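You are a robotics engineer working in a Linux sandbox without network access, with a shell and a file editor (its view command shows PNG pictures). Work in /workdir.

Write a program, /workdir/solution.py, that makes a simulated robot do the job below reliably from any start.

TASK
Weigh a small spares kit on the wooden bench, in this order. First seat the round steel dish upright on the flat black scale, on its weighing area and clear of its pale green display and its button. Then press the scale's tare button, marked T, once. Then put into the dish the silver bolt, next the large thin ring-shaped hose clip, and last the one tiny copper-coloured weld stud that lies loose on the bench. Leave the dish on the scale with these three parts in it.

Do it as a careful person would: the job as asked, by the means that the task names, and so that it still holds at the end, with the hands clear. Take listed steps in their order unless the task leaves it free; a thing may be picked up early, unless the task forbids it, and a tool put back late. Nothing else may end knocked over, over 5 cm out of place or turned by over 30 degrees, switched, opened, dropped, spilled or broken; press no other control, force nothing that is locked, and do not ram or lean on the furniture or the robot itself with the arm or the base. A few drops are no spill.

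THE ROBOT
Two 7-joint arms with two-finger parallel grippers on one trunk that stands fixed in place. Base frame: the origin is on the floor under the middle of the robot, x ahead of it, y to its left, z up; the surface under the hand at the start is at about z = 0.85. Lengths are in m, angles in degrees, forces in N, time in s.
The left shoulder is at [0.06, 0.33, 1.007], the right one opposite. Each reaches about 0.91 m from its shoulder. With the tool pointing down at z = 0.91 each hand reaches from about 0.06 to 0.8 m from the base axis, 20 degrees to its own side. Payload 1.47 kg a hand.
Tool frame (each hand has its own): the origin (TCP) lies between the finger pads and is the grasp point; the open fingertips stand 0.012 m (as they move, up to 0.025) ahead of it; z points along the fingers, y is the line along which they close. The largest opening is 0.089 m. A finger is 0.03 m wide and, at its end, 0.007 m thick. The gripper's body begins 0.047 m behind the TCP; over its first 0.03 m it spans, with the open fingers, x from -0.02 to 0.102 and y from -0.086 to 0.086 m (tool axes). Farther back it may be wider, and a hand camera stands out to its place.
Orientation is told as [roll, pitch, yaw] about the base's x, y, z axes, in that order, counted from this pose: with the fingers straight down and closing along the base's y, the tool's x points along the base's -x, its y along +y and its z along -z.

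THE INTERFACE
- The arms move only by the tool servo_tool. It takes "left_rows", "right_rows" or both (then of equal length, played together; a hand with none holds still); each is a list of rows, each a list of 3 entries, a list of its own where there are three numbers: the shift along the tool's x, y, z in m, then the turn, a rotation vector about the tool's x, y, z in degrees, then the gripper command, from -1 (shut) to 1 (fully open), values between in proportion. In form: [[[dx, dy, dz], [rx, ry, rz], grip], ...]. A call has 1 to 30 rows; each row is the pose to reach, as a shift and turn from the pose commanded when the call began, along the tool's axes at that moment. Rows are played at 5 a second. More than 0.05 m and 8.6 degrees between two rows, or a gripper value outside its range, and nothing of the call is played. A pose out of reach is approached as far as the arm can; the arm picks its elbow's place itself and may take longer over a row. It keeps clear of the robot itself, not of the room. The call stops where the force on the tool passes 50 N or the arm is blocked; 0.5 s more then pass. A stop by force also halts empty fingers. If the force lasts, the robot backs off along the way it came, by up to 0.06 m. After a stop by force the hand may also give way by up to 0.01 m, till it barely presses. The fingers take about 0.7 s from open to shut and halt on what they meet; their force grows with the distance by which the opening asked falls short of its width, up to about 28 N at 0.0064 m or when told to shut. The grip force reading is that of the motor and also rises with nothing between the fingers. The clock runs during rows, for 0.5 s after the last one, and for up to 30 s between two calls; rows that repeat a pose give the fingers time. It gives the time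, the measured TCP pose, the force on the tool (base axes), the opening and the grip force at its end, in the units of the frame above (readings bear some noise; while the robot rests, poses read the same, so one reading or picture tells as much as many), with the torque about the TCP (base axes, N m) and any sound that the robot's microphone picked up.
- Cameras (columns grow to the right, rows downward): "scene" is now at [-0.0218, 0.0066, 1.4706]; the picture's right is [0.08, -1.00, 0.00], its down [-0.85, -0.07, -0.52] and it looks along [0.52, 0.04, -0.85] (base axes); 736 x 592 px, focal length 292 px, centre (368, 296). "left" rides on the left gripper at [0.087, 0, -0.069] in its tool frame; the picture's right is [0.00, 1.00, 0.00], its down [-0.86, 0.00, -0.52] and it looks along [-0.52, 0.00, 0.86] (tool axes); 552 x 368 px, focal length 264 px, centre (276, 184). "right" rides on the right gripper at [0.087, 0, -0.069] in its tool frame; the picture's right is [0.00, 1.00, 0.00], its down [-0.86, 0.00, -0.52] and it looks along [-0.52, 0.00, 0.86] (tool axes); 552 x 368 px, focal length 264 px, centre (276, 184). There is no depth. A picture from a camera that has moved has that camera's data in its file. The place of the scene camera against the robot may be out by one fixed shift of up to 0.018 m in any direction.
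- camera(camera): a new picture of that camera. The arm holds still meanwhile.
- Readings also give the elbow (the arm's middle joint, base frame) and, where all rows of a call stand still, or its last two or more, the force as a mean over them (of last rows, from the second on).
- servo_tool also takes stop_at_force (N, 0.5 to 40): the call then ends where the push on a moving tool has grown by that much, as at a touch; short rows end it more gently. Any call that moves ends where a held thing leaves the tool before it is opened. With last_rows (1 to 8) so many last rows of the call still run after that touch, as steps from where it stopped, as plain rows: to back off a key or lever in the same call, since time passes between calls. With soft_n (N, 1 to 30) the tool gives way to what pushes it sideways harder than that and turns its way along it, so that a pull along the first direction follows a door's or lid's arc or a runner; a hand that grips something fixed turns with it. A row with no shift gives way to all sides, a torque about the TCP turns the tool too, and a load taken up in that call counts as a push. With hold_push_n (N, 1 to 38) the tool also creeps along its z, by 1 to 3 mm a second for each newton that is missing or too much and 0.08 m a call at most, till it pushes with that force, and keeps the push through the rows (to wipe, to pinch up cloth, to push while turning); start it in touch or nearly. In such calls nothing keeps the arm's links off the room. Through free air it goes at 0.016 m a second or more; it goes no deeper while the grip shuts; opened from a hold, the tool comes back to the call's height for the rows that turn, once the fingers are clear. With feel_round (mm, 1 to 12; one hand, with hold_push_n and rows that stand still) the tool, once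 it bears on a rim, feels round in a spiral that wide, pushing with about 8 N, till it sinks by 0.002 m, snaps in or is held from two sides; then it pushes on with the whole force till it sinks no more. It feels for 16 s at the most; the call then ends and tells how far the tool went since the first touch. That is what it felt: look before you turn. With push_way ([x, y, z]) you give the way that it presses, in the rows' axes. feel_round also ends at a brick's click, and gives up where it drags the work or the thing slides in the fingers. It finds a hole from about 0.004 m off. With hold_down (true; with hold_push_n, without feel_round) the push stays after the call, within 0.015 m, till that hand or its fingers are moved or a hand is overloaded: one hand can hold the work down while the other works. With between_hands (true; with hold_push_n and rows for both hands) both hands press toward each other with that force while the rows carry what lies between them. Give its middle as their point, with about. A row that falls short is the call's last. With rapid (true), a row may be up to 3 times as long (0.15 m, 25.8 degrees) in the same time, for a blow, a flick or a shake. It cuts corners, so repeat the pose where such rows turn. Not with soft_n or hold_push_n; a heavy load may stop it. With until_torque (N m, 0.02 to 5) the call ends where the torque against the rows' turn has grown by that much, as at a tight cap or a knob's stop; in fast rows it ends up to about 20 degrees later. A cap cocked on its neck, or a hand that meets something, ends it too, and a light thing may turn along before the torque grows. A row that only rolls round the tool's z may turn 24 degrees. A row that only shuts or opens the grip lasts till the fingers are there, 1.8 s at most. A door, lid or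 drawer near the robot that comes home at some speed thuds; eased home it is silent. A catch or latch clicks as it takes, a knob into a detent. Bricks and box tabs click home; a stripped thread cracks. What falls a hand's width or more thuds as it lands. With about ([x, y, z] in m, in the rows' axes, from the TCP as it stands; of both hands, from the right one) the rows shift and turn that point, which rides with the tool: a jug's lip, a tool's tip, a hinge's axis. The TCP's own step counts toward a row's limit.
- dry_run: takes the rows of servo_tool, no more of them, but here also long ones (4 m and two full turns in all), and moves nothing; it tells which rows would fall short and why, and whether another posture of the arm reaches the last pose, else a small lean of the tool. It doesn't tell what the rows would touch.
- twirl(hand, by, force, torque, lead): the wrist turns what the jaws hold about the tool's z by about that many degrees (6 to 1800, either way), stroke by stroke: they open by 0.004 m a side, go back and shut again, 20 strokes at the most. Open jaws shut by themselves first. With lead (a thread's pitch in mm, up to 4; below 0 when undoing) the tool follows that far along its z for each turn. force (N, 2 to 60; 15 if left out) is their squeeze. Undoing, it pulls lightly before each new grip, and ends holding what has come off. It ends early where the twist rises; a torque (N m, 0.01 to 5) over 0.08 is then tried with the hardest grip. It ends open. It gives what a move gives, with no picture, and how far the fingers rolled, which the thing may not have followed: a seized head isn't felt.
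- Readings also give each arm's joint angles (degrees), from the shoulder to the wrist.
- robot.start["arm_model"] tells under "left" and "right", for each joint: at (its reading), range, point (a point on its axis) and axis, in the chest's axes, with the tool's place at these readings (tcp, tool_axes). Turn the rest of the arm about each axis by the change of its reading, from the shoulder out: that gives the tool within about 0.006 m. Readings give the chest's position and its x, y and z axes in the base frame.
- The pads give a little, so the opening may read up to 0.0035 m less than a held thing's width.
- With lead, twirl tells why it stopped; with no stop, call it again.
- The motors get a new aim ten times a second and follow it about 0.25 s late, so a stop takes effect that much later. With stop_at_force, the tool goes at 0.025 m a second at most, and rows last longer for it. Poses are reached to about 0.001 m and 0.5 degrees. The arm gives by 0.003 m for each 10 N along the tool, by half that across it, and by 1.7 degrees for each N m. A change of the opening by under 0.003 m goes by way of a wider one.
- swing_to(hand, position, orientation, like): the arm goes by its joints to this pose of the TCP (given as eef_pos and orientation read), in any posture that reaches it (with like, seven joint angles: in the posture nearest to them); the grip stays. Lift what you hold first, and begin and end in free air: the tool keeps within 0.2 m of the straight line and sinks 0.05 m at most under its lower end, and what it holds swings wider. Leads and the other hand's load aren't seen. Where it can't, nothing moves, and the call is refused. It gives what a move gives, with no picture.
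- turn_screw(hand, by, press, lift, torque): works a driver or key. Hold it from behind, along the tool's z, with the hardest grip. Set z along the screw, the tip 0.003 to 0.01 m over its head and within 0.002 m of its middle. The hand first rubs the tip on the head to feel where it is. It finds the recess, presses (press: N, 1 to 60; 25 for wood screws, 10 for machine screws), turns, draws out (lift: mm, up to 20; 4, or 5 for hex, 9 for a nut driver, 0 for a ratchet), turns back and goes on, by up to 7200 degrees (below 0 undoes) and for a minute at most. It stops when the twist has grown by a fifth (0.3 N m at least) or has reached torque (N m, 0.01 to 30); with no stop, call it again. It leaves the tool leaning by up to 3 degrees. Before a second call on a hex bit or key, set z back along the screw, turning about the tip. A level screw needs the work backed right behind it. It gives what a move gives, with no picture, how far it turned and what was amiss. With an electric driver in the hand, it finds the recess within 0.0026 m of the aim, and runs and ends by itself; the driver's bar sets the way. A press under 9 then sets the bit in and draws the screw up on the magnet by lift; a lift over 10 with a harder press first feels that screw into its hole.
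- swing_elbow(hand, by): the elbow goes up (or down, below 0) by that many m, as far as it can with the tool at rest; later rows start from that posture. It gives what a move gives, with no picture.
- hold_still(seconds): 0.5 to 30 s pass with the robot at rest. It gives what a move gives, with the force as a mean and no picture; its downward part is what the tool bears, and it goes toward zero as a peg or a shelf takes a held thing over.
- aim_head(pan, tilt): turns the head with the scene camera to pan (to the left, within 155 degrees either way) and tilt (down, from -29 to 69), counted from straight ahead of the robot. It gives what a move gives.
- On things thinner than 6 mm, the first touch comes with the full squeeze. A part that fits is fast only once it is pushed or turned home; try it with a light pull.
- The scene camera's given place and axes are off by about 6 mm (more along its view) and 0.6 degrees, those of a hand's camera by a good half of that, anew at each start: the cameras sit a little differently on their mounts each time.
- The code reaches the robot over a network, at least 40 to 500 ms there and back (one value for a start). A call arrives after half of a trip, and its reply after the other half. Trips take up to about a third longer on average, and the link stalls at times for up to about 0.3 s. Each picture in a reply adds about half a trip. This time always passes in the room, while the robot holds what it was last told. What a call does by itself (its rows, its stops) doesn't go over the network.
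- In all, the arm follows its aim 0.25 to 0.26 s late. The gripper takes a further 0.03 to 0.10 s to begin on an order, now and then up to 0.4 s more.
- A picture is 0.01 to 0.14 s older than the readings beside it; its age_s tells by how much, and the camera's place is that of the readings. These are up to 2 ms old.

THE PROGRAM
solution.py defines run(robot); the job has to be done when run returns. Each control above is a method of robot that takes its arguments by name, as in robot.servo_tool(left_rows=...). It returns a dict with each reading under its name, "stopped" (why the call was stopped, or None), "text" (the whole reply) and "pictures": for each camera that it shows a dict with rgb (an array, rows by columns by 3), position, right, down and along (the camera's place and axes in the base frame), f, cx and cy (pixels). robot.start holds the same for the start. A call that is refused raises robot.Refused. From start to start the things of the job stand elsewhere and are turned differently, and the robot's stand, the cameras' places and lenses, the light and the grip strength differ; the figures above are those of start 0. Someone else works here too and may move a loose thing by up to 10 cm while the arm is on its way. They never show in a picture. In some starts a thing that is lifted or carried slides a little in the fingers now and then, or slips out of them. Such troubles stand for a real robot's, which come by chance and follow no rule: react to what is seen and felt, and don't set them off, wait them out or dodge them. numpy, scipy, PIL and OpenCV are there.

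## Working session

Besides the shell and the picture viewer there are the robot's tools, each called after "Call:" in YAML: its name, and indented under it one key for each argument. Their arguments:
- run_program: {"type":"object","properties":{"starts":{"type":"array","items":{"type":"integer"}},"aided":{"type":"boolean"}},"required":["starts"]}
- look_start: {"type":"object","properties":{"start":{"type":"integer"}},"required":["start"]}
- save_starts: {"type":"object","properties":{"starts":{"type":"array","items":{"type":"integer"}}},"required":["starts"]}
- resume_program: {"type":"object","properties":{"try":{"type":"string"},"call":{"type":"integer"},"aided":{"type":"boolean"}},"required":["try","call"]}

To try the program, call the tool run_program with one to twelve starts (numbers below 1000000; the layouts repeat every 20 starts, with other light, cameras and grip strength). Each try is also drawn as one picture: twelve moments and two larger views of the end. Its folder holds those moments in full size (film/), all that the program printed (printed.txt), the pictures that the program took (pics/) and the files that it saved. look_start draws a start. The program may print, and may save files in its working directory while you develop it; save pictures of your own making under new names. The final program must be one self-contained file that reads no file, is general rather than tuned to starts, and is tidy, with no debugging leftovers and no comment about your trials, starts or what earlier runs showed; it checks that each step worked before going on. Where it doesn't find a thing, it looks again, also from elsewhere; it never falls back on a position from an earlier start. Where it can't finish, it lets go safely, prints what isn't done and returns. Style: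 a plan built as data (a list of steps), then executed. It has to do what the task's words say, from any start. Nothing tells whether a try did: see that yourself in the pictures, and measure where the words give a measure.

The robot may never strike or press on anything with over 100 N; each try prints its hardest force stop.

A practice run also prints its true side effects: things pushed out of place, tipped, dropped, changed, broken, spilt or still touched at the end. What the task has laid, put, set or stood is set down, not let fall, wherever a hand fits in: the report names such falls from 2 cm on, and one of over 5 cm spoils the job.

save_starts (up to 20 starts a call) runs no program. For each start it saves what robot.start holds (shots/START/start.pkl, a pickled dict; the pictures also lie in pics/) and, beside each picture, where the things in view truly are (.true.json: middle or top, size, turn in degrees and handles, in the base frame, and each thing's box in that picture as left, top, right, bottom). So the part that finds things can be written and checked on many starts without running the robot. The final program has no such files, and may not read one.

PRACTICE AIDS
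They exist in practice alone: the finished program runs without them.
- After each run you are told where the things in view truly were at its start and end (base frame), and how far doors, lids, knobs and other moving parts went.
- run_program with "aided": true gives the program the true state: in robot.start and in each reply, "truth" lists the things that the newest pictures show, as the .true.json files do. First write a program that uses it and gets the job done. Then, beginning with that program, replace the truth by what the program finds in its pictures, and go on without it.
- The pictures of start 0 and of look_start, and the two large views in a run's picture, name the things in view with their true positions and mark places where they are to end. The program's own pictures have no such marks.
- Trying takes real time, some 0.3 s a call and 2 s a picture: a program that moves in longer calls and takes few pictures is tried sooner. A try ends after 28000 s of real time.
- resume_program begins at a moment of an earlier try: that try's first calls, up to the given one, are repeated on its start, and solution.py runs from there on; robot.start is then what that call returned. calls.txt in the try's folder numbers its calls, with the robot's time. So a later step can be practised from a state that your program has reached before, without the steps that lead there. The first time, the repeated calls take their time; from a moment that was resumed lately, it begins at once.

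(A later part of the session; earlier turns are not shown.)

```bash
cd /workdir; cat dev/p4_job.py
```

```text
# ---------------------------------------------------------------- the things

# A grip: the hand's yaw against the part's, the width held, the hand's yaw in the dish, and a cost.
Grip = namedtuple("Grip", "turn width dish_yaw cost")
# The spot is where a part goes in the dish, from its middle, along the scale's axes.
Thing = namedtuple("Thing", "name shape tint grams spot grips", defaults=(None, None, None, ()))

SCALE = Thing("scale", SCALE_SHAPE)
DISH = Thing("dish", DISH_SHAPE, grams=300)
BOLT = Thing("bolt", BOLT_SHAPE, BOLT_TINT, 42, (-0.026, 0.0),
             (Grip(0, 0.010, 90, 0.0), Grip(90, 0.058, 15, 1.5)))
CLIP = Thing("hose clip", CLIP_SHAPE, CLIP_TINT, 18, (0.017, 0.008),
             (Grip(0, 0.042, 20, 0.0), Grip(30, 0.042, 20, 0.2), Grip(-30, 0.042, 20, 0.2), Grip(90, 0.049, 20, 1.0)))
STUD = Thing("weld stud", STUD_SHAPE, STUD_TINT, 2, (0.006, -0.033),
             (Grip(0, 0.006, 60, 0.0), Grip(90, 0.013, 60, 0.8)))

# How much wider than a part the fingers open, and how far they stand off its middle along their width; each at a cost.
MARGINS = [(0.024, 0.0), (0.012, 0.4)]
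SLIDES = [(0.0, 0.0), (0.008, 0.3), (-0.008, 0.3), (0.013, 1.6), (-0.013, 1.6)]

LOOKOUTS = [(0.34, 0.18), (0.34, -0.18), (0.48, -0.36), (0.54, -0.12), (0.54, 0.14), (0.46, 0.34), (0.36, 0.0)]
SCALE_VIEWPOINTS = [(0.03, 0.0), (0.01, 0.03), (0.02, -0.04)]
SCALE_FLANKS = [(0.09, 0.15), (0.09, -0.15)]


def best(sightings):
    return max(sightings, key=lambda sighting: sighting.score, default=None)


class Cell:
    """The robot at the bench, and what it has seen so far."""

    def __init__(self, robot):
        self.hands = [Hand(robot, "left", 1), Hand(robot, "right", -1)]
        self.hand = self.hands[0]
        self.seen = {}
        self.overviews = []
        self.viewpoints = cycle(SCALE_VIEWPOINTS)
        self.search_turns = deque([35, 100, 165])
        self.view = None
        self.grams = self.grams_before = None
        self.dish_offset = np.inf
        self.dropped = None
        self.before_fall = []
        self.clicked = False
        self.bumps = []
        self.blind_spots = []

    @property
    def scale(self):
        return self.seen.get(SCALE)

    def use(self, hand):
        """Make a hand the working one, with the other out of its way. An arm that has got twisted starts afresh."""
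        for other in self.hands:
            if other is not hand or hand.twisted:
                other.park()
        self.hand = hand
        return hand

    def off_scale(self, xy):
        """How far a place lies outside the scale's outline."""
        return scale_outline(*self.scale.local(*xy))

    def look_from(self, hand, place):
        """A view from a pose, or from as near to it as the hand gets."""
        with suppress(Setback):
            self.use(hand).travel(place, FULL_OPENING)
        self.view = self.hand.look()
        return self.view

    def look_at(self, xy, height=TRANSIT, turn=35, hand=None):
        """A view of a place from above, by the hand that suits it."""
        def viewpoint(h):
            yaw = h.yaw_at(xy, turn)
            return pose(xy - 0.02 * unit(yaw), height, yaw)

        hand = hand or min(self.hands, key=lambda h: h.strain(viewpoint(h)) + 0.25 * (h is not self.hand))
        return self.look_from(hand, viewpoint(hand))

    def find(self, thing, view, near=None, reach=0.32):
        """Sightings of a thing in a view: on the bench, and of the dish also on the scale."""
        if near is None:
            near = view.camera["position"][:2] + 0.2 * view.camera["along"][:2]
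        if thing is SCALE:
            return thing.shape.find(view, near, reach, BENCH)
        view, bases = (view, (BENCH, SCALE_TOP)) if thing is DISH else (view.without(self.scale), (BENCH,))
        return [sighting for base in bases for sighting in thing.shape.find(view, near, reach, base)
                if (self.off_scale(sighting.xy) < 0.003) == (base == SCALE_TOP)]

    def leads(self, thing):
        """Places where a thing may be: where it was last, then what the overviews show, then new overviews."""
        if thing in self.seen:
            yield self.seen[thing]
        yield from sorted((s for view in self.overviews[-4:] for s in self.find(thing, view)), key=lambda s: -s.score)
        for xy in LOOKOUTS:
            self.overviews.append(self.look_at(xy, LOOKOUT, self.search_turns[0]))
            yield from sorted(self.find(thing, self.view), key=lambda s: -s.score)

    def close_looks(self, thing, lead):
        """Matches at a lead, each with its view, from one side after another. A weak lead is dropped at a miss."""
        for turn in self.search_turns:
            match = best(self.find(thing, self.look_at(lead.xy, turn=turn), lead.xy, 0.14))
            if not match and lead.score < thing.shape.sure_score:
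                return
            if match and distance(match.xy, lead.xy) < 0.03:
                yield match, self.view
            lead = match or lead

    def locate(self, thing):
        """See a thing from close by. A doubtful match is taken only when no lead gives a sure one."""
        followed, doubtful = [], []
        for lead in self.leads(thing):
            if all(distance(lead.xy, xy) > 0.03 for xy in followed):
                followed.append(lead.xy)
                for match, view in self.close_looks(thing, lead):
                    if match.score >= thing.shape.sure_score:
                        self.seen[thing] = match
                        return match
                    doubtful.append((match, view))
        self.search_turns.rotate(-1)
        if not doubtful:
            raise Setback(f"the {thing.name} is nowhere to be seen")
        self.seen[thing], self.view = max(doubtful, key=lambda pair: pair[0].score)
        return self.seen[thing]

    def trace(self, part):
        """A dropped part outside the dish, and its outline, from what has changed since the views before its fall."""
        near = self.seen[part].xy
        for before in sorted(self.before_fall, key=lambda view: distance(view.hand_pose, near)):
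            now = self.look_from(before.hand, before.hand_pose)
            views = [view.around(self.scale, self.seen[DISH]) for view in (before, now)]
            for base in (BENCH, SCALE_TOP):
                points = part.tint.patch(*views, near, base + part.shape.height)
                if points is None:
                    break
                xy = np.array(cv2.minAreaRect(points.astype(np.float32))[0])
                if base == SCALE_TOP or self.off_scale(xy) > 0:
                    self.seen[part] = Sighting(xy, self.scale.yaw, 0.0, base)
                    return points - xy
        return None

    def survey(self):
        """Get the hands ready and look over the bench. A hand that is hemmed in stays where it is, unused."""
        self.hands = [hand for hand in self.hands if hand.come_in()]
        if not self.hands:
            raise Setback("both hands are hemmed in")
        for hand in self.hands:
            hand.raise_elbow()
        self.overviews = [self.look_at(xy, LOOKOUT) for xy in LOOKOUTS[:2]]
        self.inspect_scale()
        for hand in sorted(self.hands, key=lambda h: h is not self.hand):
            self.calibrate(hand)
        self.inspect_scale()

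    def calibrate(self, hand):
        """Find how far a hand's camera sits off its stated place: that shift turns with the hand, the scale doesn't."""
        equations, offsets = [], []
        for turn in (35, 110, 185):
            view = self.look_at(self.scale.xy, turn=turn, hand=hand)
            rough = best(self.find(SCALE, view, self.scale.xy, 0.02))
            reading = rough and read_scale(view, rough)
            if reading and self.hand is hand:
                equations.append(np.c_[-tool_axes(hand.pose)[:2, :2], np.eye(2)])
                offsets.append(reading.scale.xy - self.scale.xy)
        if len(offsets) > 1:
            shift = np.linalg.lstsq(np.vstack(equations), np.hstack(offsets), rcond=None)[0][:2]
            if np.linalg.norm(shift) < 0.012:
                hand.camera_shift[:2] = shift

    def inspect_scale(self):
        """Fix the scale's place, read its display and measure how far the dish is from the pan's middle."""
        for _ in range(3 * len(SCALE_VIEWPOINTS)):
            known = self.scale or self.locate(SCALE)
            view = self.look_at(known.point(next(self.viewpoints)))
            rough = best(self.find(SCALE, view, known.xy, 0.03))
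            reading = rough and read_scale(view, rough)
            if not rough:
                self.locate(SCALE)
            elif reading:
                self.seen[SCALE], self.grams = reading
                dish = best(DISH_SHAPE.find(view, self.scale.point(PAN), 0.03, SCALE_TOP))
                self.dish_offset = distance(dish.xy, self.scale.point(PAN)) if dish else np.inf
                if dish:
                    self.seen[DISH] = dish
                return
        raise Setback("the scale's display cannot be read")

    def choose(self, options):
        """Of (cost, hand, poses, ...) options, the cheapest that its hand can reach and that has not hit anything."""
        def cost(option):
            grasp = option[2][1]
            return option[0] + sum(3.0 for bump in self.bumps
                                   if distance(bump, grasp) < 0.02 and abs(wrap(bump[3] - grasp[3], 180)) < 15)

        for option in sorted(options, key=cost):
            if self.use(option[1]).reaches(*option[2]):
                return option[1:]
        raise Setback("no hand reaches it")

    def descend(self, goal):
        """Lower the empty hand to a pose, giving up at the first touch."""
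        if self.hand.feel(goal, force=4.0) and np.linalg.norm((self.hand.pose - goal)[:3]) > 0.004:
            self.bumps.append(goal)
            raise Setback("the hand met something on its way down")

    def look_again(self, thing, tolerance):
        """A last look from low down: how far the thing is from where it was seen."""
        before = self.seen[thing]
        now = best(self.find(thing, self.hand.look(), before.xy, 0.02))
        if now and distance(now.xy, before.xy) <= tolerance:
            return now.xy - before.xy
        # A thing that was missed from down here, and then clearly seen from above at the same place, is there.
        if before.score >= thing.shape.sure_score and any(distance(before.xy, xy) < 0.005 for xy in self.blind_spots):
            return np.zeros(2)
        self.blind_spots.append(before.xy)
        raise Setback(f"the {thing.name} is not where it was seen")


# ---------------------------------------------------------------- the steps

SEAT_AIM, SEAT_LIMIT = 0.010, 0.013


def rim_grasp(hand, centre, base, direction):
    """The pose that pinches the dish's wall in a direction from its middle, with the fingers along the wall."""
    xy = centre + 0.064 * unit(direction)
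    return pose(xy, base + 0.022, hand.yaw_along(xy, direction + 90), -DISH_WALL_SLOPE * unit(direction))


def seat_dish(cell):
    dish, pan = cell.locate(DISH), cell.scale.point(PAN)
    options = []
    for hand, direction in product(cell.hands, range(170, 251, 10)):
        grasp, seat = rim_grasp(hand, dish.xy, dish.base, direction), rim_grasp(hand, pan, SCALE_TOP, direction)
        gap = cell.off_scale(dish.xy + 0.09 * unit(direction))
        cost = (hand.strain(grasp, raised(seat, 0.03)) + abs(wrap(direction - 180 - hand.heading(dish.xy))) / 200
                + 2 * (dish.base == BENCH) * ramp(gap, 0.03, 0.01) + 0.1 * (hand is not cell.hand))
        options.append((cost, hand, [at_height(backed(grasp, 0.05), TRANSIT), grasp, seat]))
    hand, (over, grasp, seat) = cell.choose(options)

    hand.travel(over, opening=0.036)
    cell.descend(backed(grasp, 0.05))
    grasp[:2] += cell.look_again(DISH, 0.012)
    hand.move(backed(grasp, 0.04))
    cell.descend(grasp)
    hand.grip(0)
    if not EMPTY_WIDTH < hand.width < 0.012:
        raise Setback("the fingers missed the dish's wall")

    carry = seat[2] + 0.026
    try:
        hand.move(at_height(grasp, carry), step=0.01)
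        hand.move(at_height(seat, carry), step=0.02)
        if not hand.feel(raised(seat, -0.01), force=2.5):
            raise Setback("the scale is not under the dish")
    finally:
        cell.seen[DISH] = dish._replace(xy=dish.xy + (hand.pose - grasp)[:2])
    hand.let_go()


def recentre_dish(cell):
    """Seat the dish anew, unless a closer look shows that it is where it belongs."""
    if distance(cell.locate(DISH).xy, cell.scale.point(PAN)) > SEAT_AIM:
        seat_dish(cell)


def press_tare(cell):
    if cell.clicked:
        return
    button, hand = cell.scale.point(BUTTON), cell.hand
    touch = hand.eased(pose(button, BUTTON_TOP, hand.yaw_at(button, 35)))
    hand.travel(at_height(touch, TRANSIT), opening=0)
    hand.move(raised(touch, 0.06))
    cell.descend(raised(touch, 0.010))
    stroke = hand.path([raised(touch, -0.008)], 0.002)
    hand.play(stroke + [raised(stroke[-1], 0.01), raised(stroke[-1], 0.03)], stop_at_force=4, last_rows=2)
    cell.clicked = "click" in hand.heard


def crowding(cell, sighting, grasp, opening):
    """The share of the ground under the open fingers that something else takes up."""
    shares = []
    for side in (1, -1):
        middle = grasp[:2] + side * (opening / 2 + 0.007) * unit(grasp[3] + 90)
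        sheet = Sheet(cell.view, middle, (FINGER_HALF_WIDTH + 0.004, 0.008), 0.001, sighting.base + 0.005, grasp[3])
        a, b = cell.scale.local(sheet.x, sheet.y)
        barred = ((np.hypot(*cell.seen[DISH].local(sheet.x, sheet.y)) < DISH_RADIUS + 0.004)
                  | (np.hypot(a - BUTTON[0], b - BUTTON[1]) < 0.012)
                  | (scale_outline(a, b) < 0.002) & (sighting.base == BENCH))
        shares.append(np.mean(np.where(barred, 3.0, sheet.layer("bare") < 0.4)))
    return sum(shares)


def dish_pose(cell, hand, part, grip):
    """The pose that holds a part just over the dish's rim, above its spot."""
    xy = cell.scale._replace(xy=cell.seen[DISH].xy).point(part.spot)
    return hand.eased(pose(xy, SCALE_TOP + DISH_HEIGHT + 0.014, cell.scale.yaw + hand.side * grip.dish_yaw),
                      toward=cell.scale.yaw)


def route(cell, hand, grasp, over_dish):
    """Low waypoints from a grasp to the dish, from its side, so that nothing passes over the scale's button."""
    a, b = cell.scale.local(*grasp[:2])
    flank = 0.12 * (np.sign(b) if abs(b) > 0.03 else hand.side)
    if distance(grasp, cell.seen[DISH].xy) < 0.14:
        # The rise slants away from the dish, whose rim may overhang the part, and goes on till a tilted part is clear.
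        away = grasp[:2] + 0.02 * unit(bearing(grasp[:2] - cell.seen[DISH].xy))
        rise = hand.eased(pose(away, over_dish[2] + 0.012, grasp[3], grasp[4:]))
        return [rise, raised(over_dish, 0.012)]
    corner = [((min(a, -0.05), flank), BENCH + 0.04)] if abs(b) < 0.11 else []
    return [hand.eased(at_height(grasp, BENCH + 0.04)),
            *(hand.eased(pose(cell.scale.point(local), z, over_dish[3]))
              for local, z in corner + [((0.06, flank), over_dish[2])]), over_dish]


def awkward_grips(cell, part):
    """Grips fitted to the outline of a dropped part; none if it is seen lying flat and free, or leaves no trace."""
    near = cell.seen[part].xy
    match = best(cell.find(part, cell.look_at(near), near, 0.14))
    if match and match.score >= part.shape.sure_score and cell.off_scale(match.xy) > 0.035:
        cell.seen[part] = match
        return []
    outline = cell.trace(part)
    if outline is None:
        return []
    grips = []
    for turn in range(0, 180, 15):
        width = min(2 * np.abs(outline @ unit(cell.seen[part].yaw + turn + 90)).max(), 0.065)
        most_alike = min(part.grips, key=lambda grip: abs(grip.width - width))
        grips.append(Grip(turn, width, most_alike.dish_yaw, width / 0.02))
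    return grips


def plan_grasp(cell, part, grips):
    """The hand, its poses from over the part to over the dish, the width to be held and the opening."""
    sighting, options = cell.seen[part], []
    for hand, grip, (margin, margin_cost), (slide, slide_cost) in product(cell.hands, grips, MARGINS, SLIDES):
        yaw = hand.yaw_along(sighting.xy, sighting.yaw + grip.turn)
        grasp = hand.eased(pose(sighting.xy + slide * unit(yaw), sighting.base, yaw))
        over_dish, opening = dish_pose(cell, hand, part, grip), grip.width + margin
        cost = (grip.cost + margin_cost + slide_cost + 10 * crowding(cell, sighting, grasp, opening)
                + hand.strain(grasp) + np.hypot(*over_dish[4:]) / 40 + 0.1 * (hand is not cell.hand))
        poses = [hand.eased(at_height(grasp, TRANSIT)), grasp, *route(cell, hand, grasp, over_dish)]
        options.append((cost, hand, poses, grip.width, opening))
    return cell.choose(options)


def pick_up(cell, part):
    """Take a part between the fingers; gives the way to the dish."""
    awkward = cell.dropped is part and awkward_grips(cell, part)
    if not awkward:
        cell.locate(part)
    if cell.dropped is not part:
        cell.before_fall.append(cell.view)
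    cell.view = cell.view.without(cell.scale)
    hand, (over, grasp, *way), width, opening = plan_grasp(cell, part, awkward or part.grips)

    hand.travel(over, opening)
    cell.descend(raised(grasp, 0.035))
    if not awkward:
        across = unit(grasp[3] + 90)
        grasp[:2] += across * (across @ cell.look_again(part, 0.016))
    hand.move(raised(grasp, 0.025))
    ground = grasp[2] + fingertip_reach(opening) - NOSE
    hand.feel(at_height(grasp, ground - 0.008))
    slack = (0.010 if awkward else 0.004) + opening * np.sin(np.radians(np.hypot(*grasp[4:]))) / 2
    if hand.pose[2] > ground + slack:
        cell.bumps.append(grasp)
        raise Setback("a finger came down on something")
    # The fingertips swing forward as they shut.
    hand.move(raised(hand.pose, max(fingertip_reach(width) - fingertip_reach(opening), 0) + 0.0006))
    hand.grip(0)
    if not (EMPTY_WIDTH if awkward else width / 2) < hand.width < width + 0.012:
        cell.bumps.append(grasp)
        raise Setback(f"the fingers did not close on the {part.name}")
    return way


def add_part(cell, part):
    if not dish_is_in_place(cell):
        recentre_dish(cell)
        return
    if cell.dropped is not part:
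        cell.before_fall = [cell.look_at(cell.scale.point(flank)) for flank in SCALE_FLANKS]
    way = pick_up(cell, part)
    hand = cell.hand
    cell.dropped = part
    try:
        hand.move(way[0], step=0.012)
        hand.move(*way[1:], step=0.025)
        floor = at_height(way[-1], SCALE_TOP + DISH_FLOOR)
        if not hand.feel(raised(floor, -0.008), force=2.5) or hand.pose[2] > floor[2] + 0.022:
            hand.move(*way[::-1], step=0.025)
            raise Setback("the dish's floor is not where it was seen")
    finally:
        cell.seen[part] = cell.seen[part]._replace(xy=hand.pose[:2])
    hand.move(raised(hand.pose, 0.001))
    hand.let_go()
    cell.dropped = None


def dish_is_seated(cell):
    """The dish is in the middle of the weighing area, and that bears its whole weight."""
    return cell.dish_offset < SEAT_AIM and cell.grams > 0.99 * DISH.grams


def dish_is_in_place(cell):
    return cell.dish_offset < SEAT_LIMIT


def is_tared(cell):
    return cell.grams == 0


def part_is_in_dish(cell, part):
    """The reading has gone up by the part's weight, and not from a dropped part that lies beside the dish."""
    if cell.grams - cell.grams_before < part.grams - 1:
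        return False
    return cell.dropped is not part or cell.trace(part) is None or cell.off_scale(cell.seen[part].xy) > 0.005


# ---------------------------------------------------------------- the plan

Step = namedtuple("Step", "words act is_done arguments")

TRIES = 12

PLAN = [
    Step("seat the dish on the scale", seat_dish, dish_is_seated, []),
    Step("press the tare button", press_tare, is_tared, []),
    Step("put the bolt into the dish", add_part, part_is_in_dish, [BOLT]),
    Step("put the hose clip into the dish", add_part, part_is_in_dish, [CLIP]),
    Step("put the weld stud into the dish", add_part, part_is_in_dish, [STUD]),
    Step("leave the dish on the scale", recentre_dish, dish_is_in_place, []),
]


def carry_out(cell, step):
    """Try a step until a look at the scale shows that it is done."""
    cell.grams_before = cell.grams
    for _ in range(TRIES):
        if step.is_done(cell, *step.arguments):
            return
        try:
            step.act(cell, *step.arguments)
        except Setback as setback:
            print(f"{step.words}: {setback}")
            with suppress(Setback):
                cell.hand.withdraw()
        cell.inspect_scale()
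    if not step.is_done(cell, *step.arguments):
        raise Setback(f"{TRIES} tries did not do it")


def run(robot):
    cell, to_do = Cell(robot), list(PLAN)
    try:
        cell.survey()
        while to_do:
            carry_out(cell, to_do[0])
            print(f"Done: {to_do.pop(0).words}; the scale reads {cell.grams} g")
    except Setback as setback:
        print(f"Stopped, as {setback}. Not done: {'; '.join(step.words for step in to_do)}")
    for hand in cell.hands:
        with suppress(Setback):
            hand.withdraw()
            hand.park()
```

```bash
cd /workdir; cat dev/p2_vision.py
```

```text
# ---------------------------------------------------------------- pictures

HAND_CAMERA = {"position": np.array([0.087, 0.0, -0.069]), "right": np.array([0.0, 1.0, 0.0]),
               "down": np.array([-0.856, 0.0, -0.517]), "along": np.array([-0.517, 0.0, 0.856])}


def project(camera, points):
    """Column, row and depth of points in a camera's picture."""
    offsets = points - camera["position"]
    depth = offsets @ camera["along"]
    zoom = camera["f"] / np.maximum(depth, 1e-3)
    return (camera["cx"] - 0.5 + zoom * (offsets @ camera["right"]),
            camera["cy"] - 0.5 + zoom * (offsets @ camera["down"]), depth)


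class View:
    """A hand camera's picture, with maps of how each pixel's colour differs from the bench's wood."""

    def __init__(self, picture, opening, hand=None, hand_pose=None):
        self.camera, self.hand, self.hand_pose = picture, hand, hand_pose
        self.rgb = np.asarray(picture["rgb"], np.float32)
        self.seen = self.past_fingers(opening)
        logs = np.log(cv2.GaussianBlur(self.rgb, (0, 0), 0.6) + 8)
        red_green, green_blue = logs[..., 0] - logs[..., 1], logs[..., 1] - logs[..., 2]
        warmth = red_green + green_blue
        wood = self.wood_pixels(warmth)
        grey = 1 - warmth / max(np.median(warmth[wood]), 0.2)
        red = red_green - green_blue * np.median(red_green[wood]) / max(np.median(green_blue[wood]), 0.1)
        light = logs[..., 1] - np.percentile(logs[..., 1][wood], 75)
        self.maps = {"grey": grey, "red": red, "light": light}

    def past_fingers(self, opening):
        seen = np.ones(self.rgb.shape[:2], np.uint8)
        outline = [(-0.002, 0.002), (0.010, 0.002), (-0.002, -0.06), (0.04, -0.065)]
        for side in (1, -1):
            corners = np.array([(x, side * (opening / 2 + y), fingertip_reach(opening) + z)
                                for x in (-0.018, 0.018) for y, z in outline])
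            columns, rows, _ = project({**self.camera, **HAND_CAMERA}, corners)
            cv2.fillConvexPoly(seen, cv2.convexHull(np.c_[columns, rows].astype(np.int32)), 0)
        return seen

    def wood_pixels(self, warmth):
        """Rows and columns of a sample of the warm-coloured pixels that show the middle of the bench."""
        sheet = Sheet(self, (0.6, 0.0), (0.22, 0.45), 0.004, BENCH)
        rows, columns = (np.round(index[sheet.seen]).astype(int) for index in (sheet.rows, sheet.columns))
        warm = warmth[rows, columns] > 0.22
        if warm.sum() < 100:
            return np.nonzero(warmth >= np.percentile(warmth, 80))
        return rows[warm], columns[warm]

    def points(self, height):
        """For each pixel, the x and y at which its ray meets a level plane."""
        camera = self.camera
        rows, columns = np.indices(self.seen.shape) + 0.5
        rays = (camera["f"] * camera["along"] + (columns - camera["cx"])[..., None] * camera["right"]
                + (rows - camera["cy"])[..., None] * camera["down"])
        lengths = (height - camera["position"][2]) / np.minimum(rays[..., 2], -1e-3)
        return (camera["position"][k] + lengths * rays[..., k] for k in (0, 1))

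    def without(self, scale):
        """This view with the scale's black counting as bare bench, so that a part on or by it stands out."""
        black = np.any([scale_outline(*scale.local(*self.points(z))) < 0.004 for z in (BENCH, SCALE_TOP)], 0)
        if not black.any():
            return self
        lighter = ramp(self.maps["light"] - np.percentile(self.maps["light"][black], 20), 0.4, 0.9)
        other = copy(self)
        other.maps = {**self.maps, "grey": self.maps["grey"] * np.where(black, lighter, 1)}
        return other

    def around(self, scale, dish):
        """The same, and blind to the inside of the dish and to the display, whose looks change as the job goes on."""
        other = copy(self.without(scale))
        other.seen = (self.seen & (np.hypot(*dish.local(*self.points(SCALE_TOP + DISH_HEIGHT))) > DISH_RADIUS + 0.002)
                      & (box(*scale.local(*self.points(SCALE_TOP)), DISPLAY_HALF) > 0.003))
        return other


class Sheet:
    """A view laid flat on a level plane. Rows run along the direction yaw, columns to the left of it."""

    def __init__(self, view, centre, half, cell, height, yaw=0.0):
        self.view, self.cell = view, cell
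        a, b = np.meshgrid(*(np.arange(-round(h / cell), round(h / cell) + 1) * cell for h in half), indexing="ij")
        cos, sin = unit(yaw)
        self.x, self.y = centre[0] + cos * a - sin * b, centre[1] + sin * a + cos * b
        columns, rows, depth = project(view.camera, np.dstack([self.x, self.y, np.full(a.shape, height)]))
        self.columns, self.rows = columns.astype(np.float32), rows.astype(np.float32)
        self.seen = (cv2.remap(view.seen, self.columns, self.rows, cv2.INTER_NEAREST) > 0) & (depth > 0.02)

    def sample(self, image):
        return cv2.remap(image.astype(np.float32), self.columns, self.rows, cv2.INTER_LINEAR,
                         borderMode=cv2.BORDER_REPLICATE)

    def raw(self, name):
        return self.sample(self.view.maps[name])

    def blur(self, image, sigma):
        return cv2.GaussianBlur(image, (0, 0), sigma / self.cell)

    def disc(self, radius):
        return cv2.getStructuringElement(cv2.MORPH_ELLIPSE, (2 * round(radius / self.cell) + 1,) * 2)

    def spread(self, patch, weights=None):
        """Middle, direction, length and width of a patch, taken as a rectangle."""
        points = np.c_[self.x[patch], self.y[patch]]
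        variances, directions = np.linalg.eigh(np.cov(points.T, aweights=weights))
        width, length = np.sqrt(12 * np.abs(variances))
        return np.average(points, 0, weights), bearing(directions[:, 1]), length, width

    def layer(self, name):
        """Evidence from 0 to 1 for one kind of surface; 0.5 where the view shows nothing."""
        if name == "edge":
            return self.edges() * self.seen[..., None]
        evidence = {"steel": lambda: ramp(self.raw("grey"), 0.3, 0.65),
                    "bare": lambda: ramp(self.raw("grey"), 0.65, 0.3) * ramp(self.raw("red"), 0.16, 0.08),
                    "plain": lambda: ramp(self.raw("grey"), 0.55, 0.35) * ramp(self.raw("grey"), -0.7, -0.45),
                    "bright": lambda: ramp(self.raw("light"), -0.6, -0.2),
                    "dark": lambda: ramp(self.raw("light"), -0.2, -0.6)}[name]()
        return np.where(self.seen, evidence, 0.5).astype(np.float32)

    def edges(self):
        """Edge strength from 0 to 1, as a vector at twice the angle of the edge's normal."""
        along = across = power = 0
        for name, gain in (("light", 1.0), ("grey", 2.0)):
            da, db = np.gradient(gain * self.raw(name), self.cell / 0.001)
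            along, across, power = along + da * da - db * db, across + 2 * da * db, power + da * da + db * db
        along, across, power = (self.blur(image, 0.0008) for image in (along, across, power))
        return np.dstack([along, across]) / (power + 0.06 ** 2)[..., None]


# ---------------------------------------------------------------- shapes

# A stencil lists, for points (a, b) in a thing's own frame, which layer is expected where.
# The band is how far to either side of an outline the evidence is gathered.

def between(values, low, high):
    return (values > low) & (values <= high)


def scale_stencil(a, b, band):
    front, display = np.where(a < 0.05, scale_outline(a, b), np.inf), box(a, b, DISPLAY_HALF)
    return [("steel", between(front, -band, 0)), ("bare", between(front, 0, band)),
            ("bright", between(display, -0.005, 0)), ("dark", between(display, 0, min(band, 0.01)))]


def dish_stencil(a, b, band):
    rim = np.hypot(a, b) - DISH_RADIUS
    return [("steel", rim < 0), ("steel", between(rim, -band, 0)), ("edge", np.abs(rim) < 0.001)]


def clip_stencil(a, b, band):
    ring = np.hypot(a, b) - CLIP_RADIUS
    housing = box(a, b, (0.0035, 0.009), (0.025, 0))
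    return [("edge", (np.abs(ring) < 0.001) & (a < 0.017)), ("steel", housing < 0), ("bare", ring < -0.008),
            ("bare", between(ring, 0.004, 0.004 + band) & (housing > 0.008))]


class Shape(namedtuple("Shape", "stencil radius height cell yaw_step band least_score sure_score")):
    """A thing that is found by matching its stencil at the height of its top."""

    def match(self, view, base, centre, half, cell, yaws, band):
        """For each place in a window: its x and y, the best score there and the yaw that gave it."""
        margin = int(np.ceil(self.radius / cell))
        sheet = Sheet(view, centre, [(round(h / cell) + margin) * cell for h in half], cell, base + self.height)
        x, y = np.mgrid[-margin:margin + 1, -margin:margin + 1] * cell
        normals = np.dstack([np.cos(2 * np.arctan2(y, x)), np.sin(2 * np.arctan2(y, x))])
        layers, scores = {}, []
        for yaw in yaws:
            cos, sin = unit(yaw)
            terms = []
            for name, mask in self.stencil(cos * x + sin * y, cos * y - sin * x, band):
                if name not in layers:
                    layers[name] = sheet.layer(name).astype(np.float32)
                weights = (normals * mask[..., None] if name == "edge" else mask) / mask.sum()
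                terms.append(cv2.matchTemplate(layers[name], weights.astype(np.float32), cv2.TM_CCORR))
            scores.append((np.mean(terms, 0) + np.min(terms, 0)) / 2)
        inner = np.s_[margin:-margin, margin:-margin]
        return sheet.x[inner], sheet.y[inner], np.max(scores, 0) * sheet.seen[inner], yaws[np.argmax(scores, 0)]

    def find(self, view, near, reach, base):
        """Sightings on a plane, best first: a coarse search, then a fine fit at each peak."""
        x, y, scores, yaws = self.match(view, base, *window(near, reach), self.cell,
                                        np.arange(0, 360, self.yaw_step), self.band)
        turns = np.linspace(-0.75, 0.75, 13) * self.yaw_step if self.yaw_step < 360 else np.zeros(1)
        found = []
        for peak in peaks(x, y, scores, self.least_score):
            fine_x, fine_y, fit, fine_yaws = self.match(view, base, (x[peak], y[peak]), (2.5 * self.cell,) * 2,
                                                        min(self.cell / 2, 0.001), yaws[peak] + turns, 0.004)
            best = np.unravel_index(fit.argmax(), fit.shape)
            found.append(Sighting(np.array([fine_x[best], fine_y[best]]), fine_yaws[best], scores[peak], base))
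        return found


class SteelBar(namedtuple("SteelBar", "length width height least_score sure_score")):
    """A thing that is found as a slim steel patch of about its length and width, on bare ground."""

    def find(self, view, near, reach, base):
        centre, half = window(near, reach)
        sheet = Sheet(view, centre, half + 1.5 * self.length, 0.001, base + self.height)
        steel, bare = sheet.layer("steel"), sheet.layer("bare")
        solid = cv2.morphologyEx((bare < 0.5).astype(np.uint8), cv2.MORPH_CLOSE, sheet.disc(0.001))
        bulky = cv2.morphologyEx(solid | ~sheet.seen, cv2.MORPH_OPEN, sheet.disc(0.016))
        slim = cv2.morphologyEx(solid & ~cv2.dilate(bulky, sheet.disc(0.002)), cv2.MORPH_OPEN, sheet.disc(0.001))
        _, labels, boxes, _ = cv2.connectedComponentsWithStats(slim)
        found = []
        for label in np.nonzero(between(boxes[:, 4] * sheet.cell ** 2 / (self.length * self.width), 0.3, 2.0))[0]:
            patch = labels == label
            xy, yaw, length, width = sheet.spread(patch)
            around = (cv2.dilate(patch.astype(np.uint8), sheet.disc(0.007)) > 0) & ~patch
            misfit = np.hypot(np.log(length / self.length) / 0.35, np.log(width / self.width) / 0.9)
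            score = (np.exp(-misfit ** 2) * ramp(steel[patch].mean(), 0.3, 0.7) * ramp(bare[around].mean(), 0.5, 0.9)
                     * (1.0 if sheet.seen[around].all() else 0.55))
            if score >= self.least_score and np.all(np.abs(xy - centre) <= half):
                # A head draws the patch's middle its way; the place to hold lies as far to the other side.
                ends = np.percentile((np.c_[sheet.x[patch], sheet.y[patch]] - xy) @ unit(yaw), [1, 99])
                found.append(Sighting(xy + 2 * ends.mean() * unit(yaw), yaw, score, base))
        return found


class CopperSpeck(namedtuple("CopperSpeck", "height least_score sure_score")):
    """A thing that is found as a small blob, redder than the bare ground all round it but not as red as paint."""

    def find(self, view, near, reach, base):
        centre, half = window(near, reach)
        sheet = Sheet(view, centre, half + 0.02, 0.0008, base + self.height)
        red = sheet.raw("red")
        around = between(np.hypot(*np.mgrid[-22:23, -22:23]) * sheet.cell, 0.010, 0.017).astype(np.float32)
        core = sheet.blur(red, 0.0015)
        contrast = core - cv2.dilate(core * sheet.seen, around.astype(np.uint8))
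        plain = cv2.filter2D(sheet.layer("plain"), -1, around / around.sum())
        paint = ramp(cv2.dilate(core, sheet.disc(0.006)), 0.38, 0.55)
        scores = np.tanh(contrast / 0.06) * ramp(plain, 0.4, 1.0) * (1 - paint) * sheet.seen
        found = []
        for peak in peaks(sheet.x, sheet.y, scores, self.least_score):
            close = np.hypot(sheet.x - sheet.x[peak], sheet.y - sheet.y[peak]) < 0.012
            xy, yaw, _, _ = sheet.spread(close, np.maximum(red[close] - core[peak] + 0.65 * contrast[peak], 1e-9))
            found.append(Sighting(xy, yaw, scores[peak], base))
        return found


class Tint(namedtuple("Tint", "colour gain glint areas mirrors")):
    """How a part, in whatever way it lies, changes the bare ground that it has fallen on.

    It adds to one colour map and may add glints. Of a part that mirrors the wood only some shows that way; the rest
    shows as fine changes in brightness. The areas are the least and the most that it tints.
    """

    def patch(self, before, now, near, height):
        """The points of the nearest patch that has taken on the tint between two views from one pose, or None."""
        old, new = (Sheet(view, near, (0.16, 0.16), 0.001, height) for view in (before, now))
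        slack, old_light, light = old.disc(0.002), old.raw("light"), new.raw("light")
        change = np.abs(light - np.clip(light, cv2.erode(old_light, slack), cv2.dilate(old_light, slack)))
        fine = np.maximum(change - 2 * cv2.morphologyEx(change, cv2.MORPH_OPEN, new.disc(0.012)), 0) * new.seen
        gain = new.raw(self.colour) - np.maximum(cv2.dilate(old.raw(self.colour), slack), 0)
        was_bare = cv2.dilate(np.maximum(old.raw("grey") / 0.75, old.raw("red") / 0.25), old.disc(0.003)) < 1
        in_sight = old.seen & new.seen & (np.hypot(new.x - near[0], new.y - near[1]) < 0.145)
        tinted = (new.blur(gain + self.glint * fine, 0.001) > self.gain) & was_bare & in_sight
        changed = tinted | (fine > 0.2) if self.mirrors else tinted
        count, labels = cv2.connectedComponents(cv2.dilate(changed.astype(np.uint8), new.disc(0.003)))
        points, patches = np.dstack([new.x, new.y]), []
        for label in np.nonzero(between(np.bincount(labels[tinted], minlength=count) * new.cell ** 2, *self.areas))[0]:
            middle = points[tinted & (labels == label)].mean(0)
            patches.append(points[changed & (labels == label) & (np.linalg.norm(points - middle, axis=2) < 0.05)])
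        return min(patches, key=lambda patch: distance(patch.mean(0), near), default=None)


def window(near, reach):
    """Centre and half size of the part of the work area to search."""
    low, high = np.clip([np.subtract(near, reach), np.add(near, reach)], *WORK_AREA)
    return (low + high) / 2, (high - low) / 2


def peaks(x, y, scores, least, apart=0.03, most=4):
    """Indices of the highest scores that lie well apart."""
    scores, found = scores.copy(), []
    while len(found) < most and scores.max() >= least:
        found.append(np.unravel_index(scores.argmax(), scores.shape))
        scores[np.hypot(x - x[found[-1]], y - y[found[-1]]) < apart] = -1
    return found


SCALE_SHAPE = Shape(scale_stencil, 0.112, SCALE_TOP - BENCH, 0.004, 8, 0.016, 0.62, 0.74)
DISH_SHAPE = Shape(dish_stencil, 0.076, DISH_HEIGHT, 0.0015, 360, 0.010, 0.56, 0.62)
BOLT_SHAPE = SteelBar(0.060, 0.011, 0.009, 0.3, 0.75)
CLIP_SHAPE = Shape(clip_stencil, 0.034, 0.011, 0.0012, 20, 0.006, 0.62, 0.74)
STUD_SHAPE = CopperSpeck(0.003, 0.48, 0.7)
BOLT_TINT = Tint("grey", 0.25, 0.0, (2.2e-4, 1.5e-3), False)
CLIP_TINT = Tint("grey", 0.18, 0.0, (6e-5, 1.5e-3), True)
STUD_TINT = Tint("red", 0.07, 0.3, (1.4e-5, 3e-4), False)


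# ---------------------------------------------------------------- the display

# The display's font: the digits, the minus sign and the unit with the space before it.
FONT = ["..###.. ..+##.. .+###+. .+###+. ...+##. .#####+ ..###+. ####### .+###+. .+###.. .... ............",
        ".##+##. +####.. +##+##+ +##+##+ ...###. +##++++ .##+##+ +++++## +##+##+ +##+##. .... ............",
        "+#+.+#+ +#+##.. +#...## ++...## ..####. +#+.... +#+.... ....+#+ ##...## ##..+#+ .... ......++..+.",
        "##...## ...##.. ....+## .....#+ .+#+##. +####+. ##..... ...+#+. +#+.+#+ ##...## .... ....+######.",
        "##...## ...##.. ....##+ ..+###. .#+.##. +##+##+ #####+. ...##.. .+###+. ###+### .... ....##...##.",
        "##...## ...##.. ...##+. ..+###. +#..##. .....## ###+### ..+#+.. +##+##+ .+##### ++++ ....##...##.",
        "##...## ...##.. .+##... .....## ##++##+ .....## ##...## ..##+.. ##...## .....## #### ....##...##.",
        "+#+.+#+ ...##.. .##.... ++...## ####### ++...## +#+..## ..##... ##...## ....+#+ .... ....##...##.",
        ".##+##. .++##++ ###++++ +##++## ....##. ###+##+ .##+##+ .+##... ###+### +##+##. .... ....+#+.+##.",
        "..###.. +###### ####### .+####. ....##. .+###+. ..###+. .+##... .+###+. .+###.. .... .....###+##.",
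        "....... ....... ....... ....... ....... ....... ....... ....... ....... ....... .... .........##.",
        "....... ....... ....... ....... ....... ....... ....... ....... ....... ....... .... ....+##.+#+.",
        "....... ....... ....... ....... ....... ....... ....... ....... ....... ....... .... .....+###+.."]
GLYPHS = {name: np.array([[".+#".index(dot) for dot in "." + row] for row in rows], np.float32)
          for name, rows in zip("0123456789-g", zip(*map(str.split, FONT)))}
FONT_DOT, WIDEST_TEXT, TEXT_CELL = 0.0015, 0.0518, 0.0005
GRAMS = range(-400, 500)

Reading = namedtuple("Reading", "scale grams")


def lit_patch(view, scale):
    """Middle, direction, length and width of the bright patch where the scale's display should be."""
    sheet = Sheet(view, scale.xy, DISPLAY_HALF + 0.009, 0.0003, SCALE_TOP, scale.yaw)
    green = sheet.sample(view.rgb[..., 1])
    lit = (green > np.percentile(green, [20, 85]) @ [0.72, 0.28]) & sheet.seen
    lit = cv2.morphologyEx(lit.astype(np.uint8), cv2.MORPH_OPEN, np.ones((3, 3), np.uint8))
    outlines, _ = cv2.findContours(lit, cv2.RETR_EXTERNAL, cv2.CHAIN_APPROX_NONE)
    if not outlines:
        return scale.xy, scale.yaw, 0.0, 0.0
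    hull = cv2.convexHull(max(outlines, key=cv2.contourArea))
    return sheet.spread(cv2.fillConvexPoly(np.zeros_like(lit), hull, 1) > 0)


def lettering(grams, width):
    """A reading as the display would show it, in the middle of a strip."""
    dots = np.hstack([GLYPHS[name] for name in f"{grams}g"])
    zoom = min(FONT_DOT, WIDEST_TEXT / dots.shape[1]) / TEXT_CELL
    text = cv2.resize(dots, None, fx=zoom, fy=zoom)
    before = (width - text.shape[1]) // 2
    return np.pad(text, [(0, 0), (before, width - text.shape[1] - before)])


def read_scale(view, scale):
    """The scale, placed exactly by its display, and the grams shown; None if no one reading clearly fits best."""
    xy, yaw, length, width = lit_patch(view, scale)
    if np.abs([width, length] - 2 * DISPLAY_HALF).max() > 0.006:
        return None
    scale = scale._replace(xy=xy, yaw=wrap(scale.yaw + wrap(yaw + 90 - scale.yaw, 180)))
    zoom = length / (2 * DISPLAY_HALF[1])
    sheet = Sheet(view, xy, zoom * (DISPLAY_HALF - 0.0012), zoom * TEXT_CELL, SCALE_TOP, scale.yaw + 180)
    green = sheet.sample(view.rgb[..., 1]) + 1
    ink = np.pad(1 - green / cv2.morphologyEx(green, cv2.MORPH_CLOSE, np.ones((15, 15), np.uint8)), 3)
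    likeness = [cv2.matchTemplate(ink, lettering(g, green.shape[1]), cv2.TM_CCOEFF_NORMED).max() for g in GRAMS]
    second, first = np.sort(likeness)[-2:]
    return Reading(scale, GRAMS[np.argmax(likeness)]) if first > max(0.8, second + 0.008) else None
```

```bash
cd /workdir; cat lg.sh dev/spy.py dev/fault.py; ls runs | grep 021; cat runs/021_start46/printed.txt | head -50
```

```text
#!/bin/bash
# lg.sh run from to : compact log between call numbers
awk -v a=$2 -v b=$3 '{ if ($1 ~ /^[0-9]+$/) n=$1; if (n>=a && n<=b) print }' /workdir/runs/$1/out.txt | sed 's/<_spy_insp//; s/stopped in row/STOP/; s/the push on the tool has changed by as much as was asked/touch/; s/; the commanded pose is now the measured one//' | cut -c1-${4:-230}


# ======== development harness (not part of the final program)
import pickle, sys, contextlib, traceback, time
class Spy:
    def __init__(s,robot):
        s.r=robot; s.start=robot.start; s.Refused=robot.Refused; s.T={}; s.last=dict(robot.start); s.n=0; s.log=[]
        s.note(robot.start)
    def note(s,rep):
        for t in rep.get('truth') or []:
            o=s.T.get(t['name']); s.T[t['name']]=t
            if o and 'centre' in t and t['name'] not in('tub lid','tub','parts dish','parts scale pan','parts scale tare button') and np.linalg.norm(np.subtract(o['centre'],t['centre']))>0.004:
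                print('     truth',s.n,t['name'],o['centre'],'->',t['centre'],t.get('yaw'),t.get('tilt'))
    def where(s):
        f=sys._getframe(2); names=[]; thing=''
        while f:
            if f.f_code.co_name not in('run','_run','call','<module>','carry_out','play','look'): names.append(f.f_code.co_name)
            for k in('thing','part'):
                if not thing and hasattr(f.f_locals.get(k),'name'): thing=f.f_locals[k].name
            if f.f_code.co_name=='run': break
            f=f.f_back
        return '<'.join(names[:3])+(':'+thing if thing else '')
    def __getattr__(s,k):
        def call(**kw):
            w=s.where(); s.n+=1; rep=getattr(s.r,k)(**kw); s.note(rep)
            if k=='camera':
                c=kw['camera']; pic={a:b for a,b in rep['pictures'][c].items() if a!='rgb'}
                s.log.append(dict(n=s.n,tag=w,cam=c,pic=pic,truth=rep.get('truth'),known=dict(s.T),width=s.last.get(c+'_grip_width')))
                print(s.n,'pic',len(s.log)-1,c,w)
            elif k=='dry_run':
                if 'every row' not in rep['text']: print(s.n,'DRY',rep['text'][:220])
            else:
                s.last.update(rep); h=kw.get('hand') or ('left' if 'left_rows' in kw else 'right')
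                extra=[l[:140] for l in rep['text'].split('\n') if not l.startswith(('t:','left_','right_','chest','head','left joints','right joints','taken'))]
                print(s.n,rep['t'],h,w,rep[h+'_eef_pos'],[round(a) for a in rep[h+'_orientation']],'w',rep[h+'_grip_width'],'gf',rep[h+'_grip_force'],'F',rep[h+'_wrist_force'],[round(j) for j in rep[h+'_joint angles']],*extra)
            return rep
        return call
_run=run
_find=Cell.find
def _spy_find(self,thing,view,near=None,reach=0.32):
    f=_find(self,thing,view,near,reach)
    print('     find',thing.name,reach,[(s.xy.round(3).tolist(),round(float(s.yaw)),round(float(s.score),2),s.base) for s in f]); return f
Cell.find=_spy_find
_insp=Cell.inspect_scale
def _spy_insp(self):
    _insp(self); print('     SCALE',self.scale.xy.round(4),round(self.scale.yaw,1),self.grams,'g offset',round(self.dish_offset,4),round(float(self.seen[DISH].score),2) if DISH in self.seen else None)
Cell.inspect_scale=_spy_insp
_cal=Cell.calibrate
def _spy_cal(self,hand):
    _cal(self,hand); print('     CAL',hand.name,(1000*hand.camera_shift).round(1))
Cell.calibrate=_spy_cal
_tr=Cell.trace
def _spy_tr(self,part):
    o=_tr(self,part); q=self.seen[part]
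    print('     TRACE',part.name,None if o is None else (q.xy.round(3),np.round(self.scale.local(*q.xy),3),q.base,len(o),np.ptp(o,axis=0).round(3))); return o
Cell.trace=_spy_tr
_pg=plan_grasp
def plan_grasp(cell,part,grips):
    t=time.process_time(); r=_pg(cell,part,grips); print('     PLAN',len(grips),r[0].name,r[1][1].round(3),round(r[2],3),round(r[3],3),'cpu',round(time.process_time()-t,1)); return r
def run(robot):
    try:
        with open('out.txt','w') as f, contextlib.redirect_stdout(f):
            spy=Spy(robot)
            try: _run(spy)
            except Exception: traceback.print_exc(file=f); raise
    finally:
        pickle.dump(spy.log,open('log.pkl','wb'))
        L=open('out.txt').read().split('\n')
        print(' | '.join(l.split(': ',1)[0][-22:]+':'+l.split(': ',1)[-1][:50] for l in L if l[:1].isalpha() and not l.startswith('Done')),[l[6:] for l in L if l.startswith('Done')][-1:],len(spy.log))

# ======== practice-only fault injection
_play=Hand.play; _F={}
def _fault_play(self,poses,**o):
    if not _F:
        _F['rng']=np.random.default_rng(int(abs(self.robot.start['left_eef_pos'][0]*1e4+self.robot.start['right_eef_pos'][2]*1e7))+SEED); _F['todo']=set(FAULTS)
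    f=sys._getframe(1); kind=None; cell=None
    while f and not kind:
        if f.f_code.co_name=='seat_dish': kind='dish'; cell=f.f_locals['cell']
        if f.f_code.co_name=='add_part': kind=f.f_locals['part'].name; cell=f.f_locals['cell']
        f=f.f_back
    if self.holding and kind in _F['todo'] and not o and distance(poses[0],poses[-1])>0.03:
        pan=cell.scale.point(PAN)
        ks=[k for k,p in enumerate(poses) if k>0 and (kind=='dish' or (0.06<distance(p,pan)<0.098 or _F["rng"].random()<0.25))]
        if ks:
            k=int(_F['rng'].choice(ks)); _F['todo'].discard(kind)
            rows=self.rows(poses[:k+1]+[poses[k]]*3); name=f'{self.name}_rows'
            for r in rows[name][k:]: r[2]=2*min((self.width+0.02)/FULL_OPENING,1)-1
            print('     FAULT',kind,(poses[k][:2]-pan).round(3))
            self.update(self.robot.servo_tool(**rows))
            self.move(backed(self.pose,0.012))
            return _play(self,[self.pose]*5)
    return _play(self,poses,**o)
Hand.play=_fault_play
021_start40
021_start41
021_start44
021_start45
021_start46
021_start49
021_start52
021_start55
021_start57
021_start58
 the dish on the scale:it slipped out of the fingers | the bolt into the dish:it slipped out of the fingers | ose clip into the dish:it slipped out of the fingers | e to be seen. Not done:put the hose clip into the dish; put the weld stud ['put the bolt into the dish; the scale reads 42 g'] 50
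```

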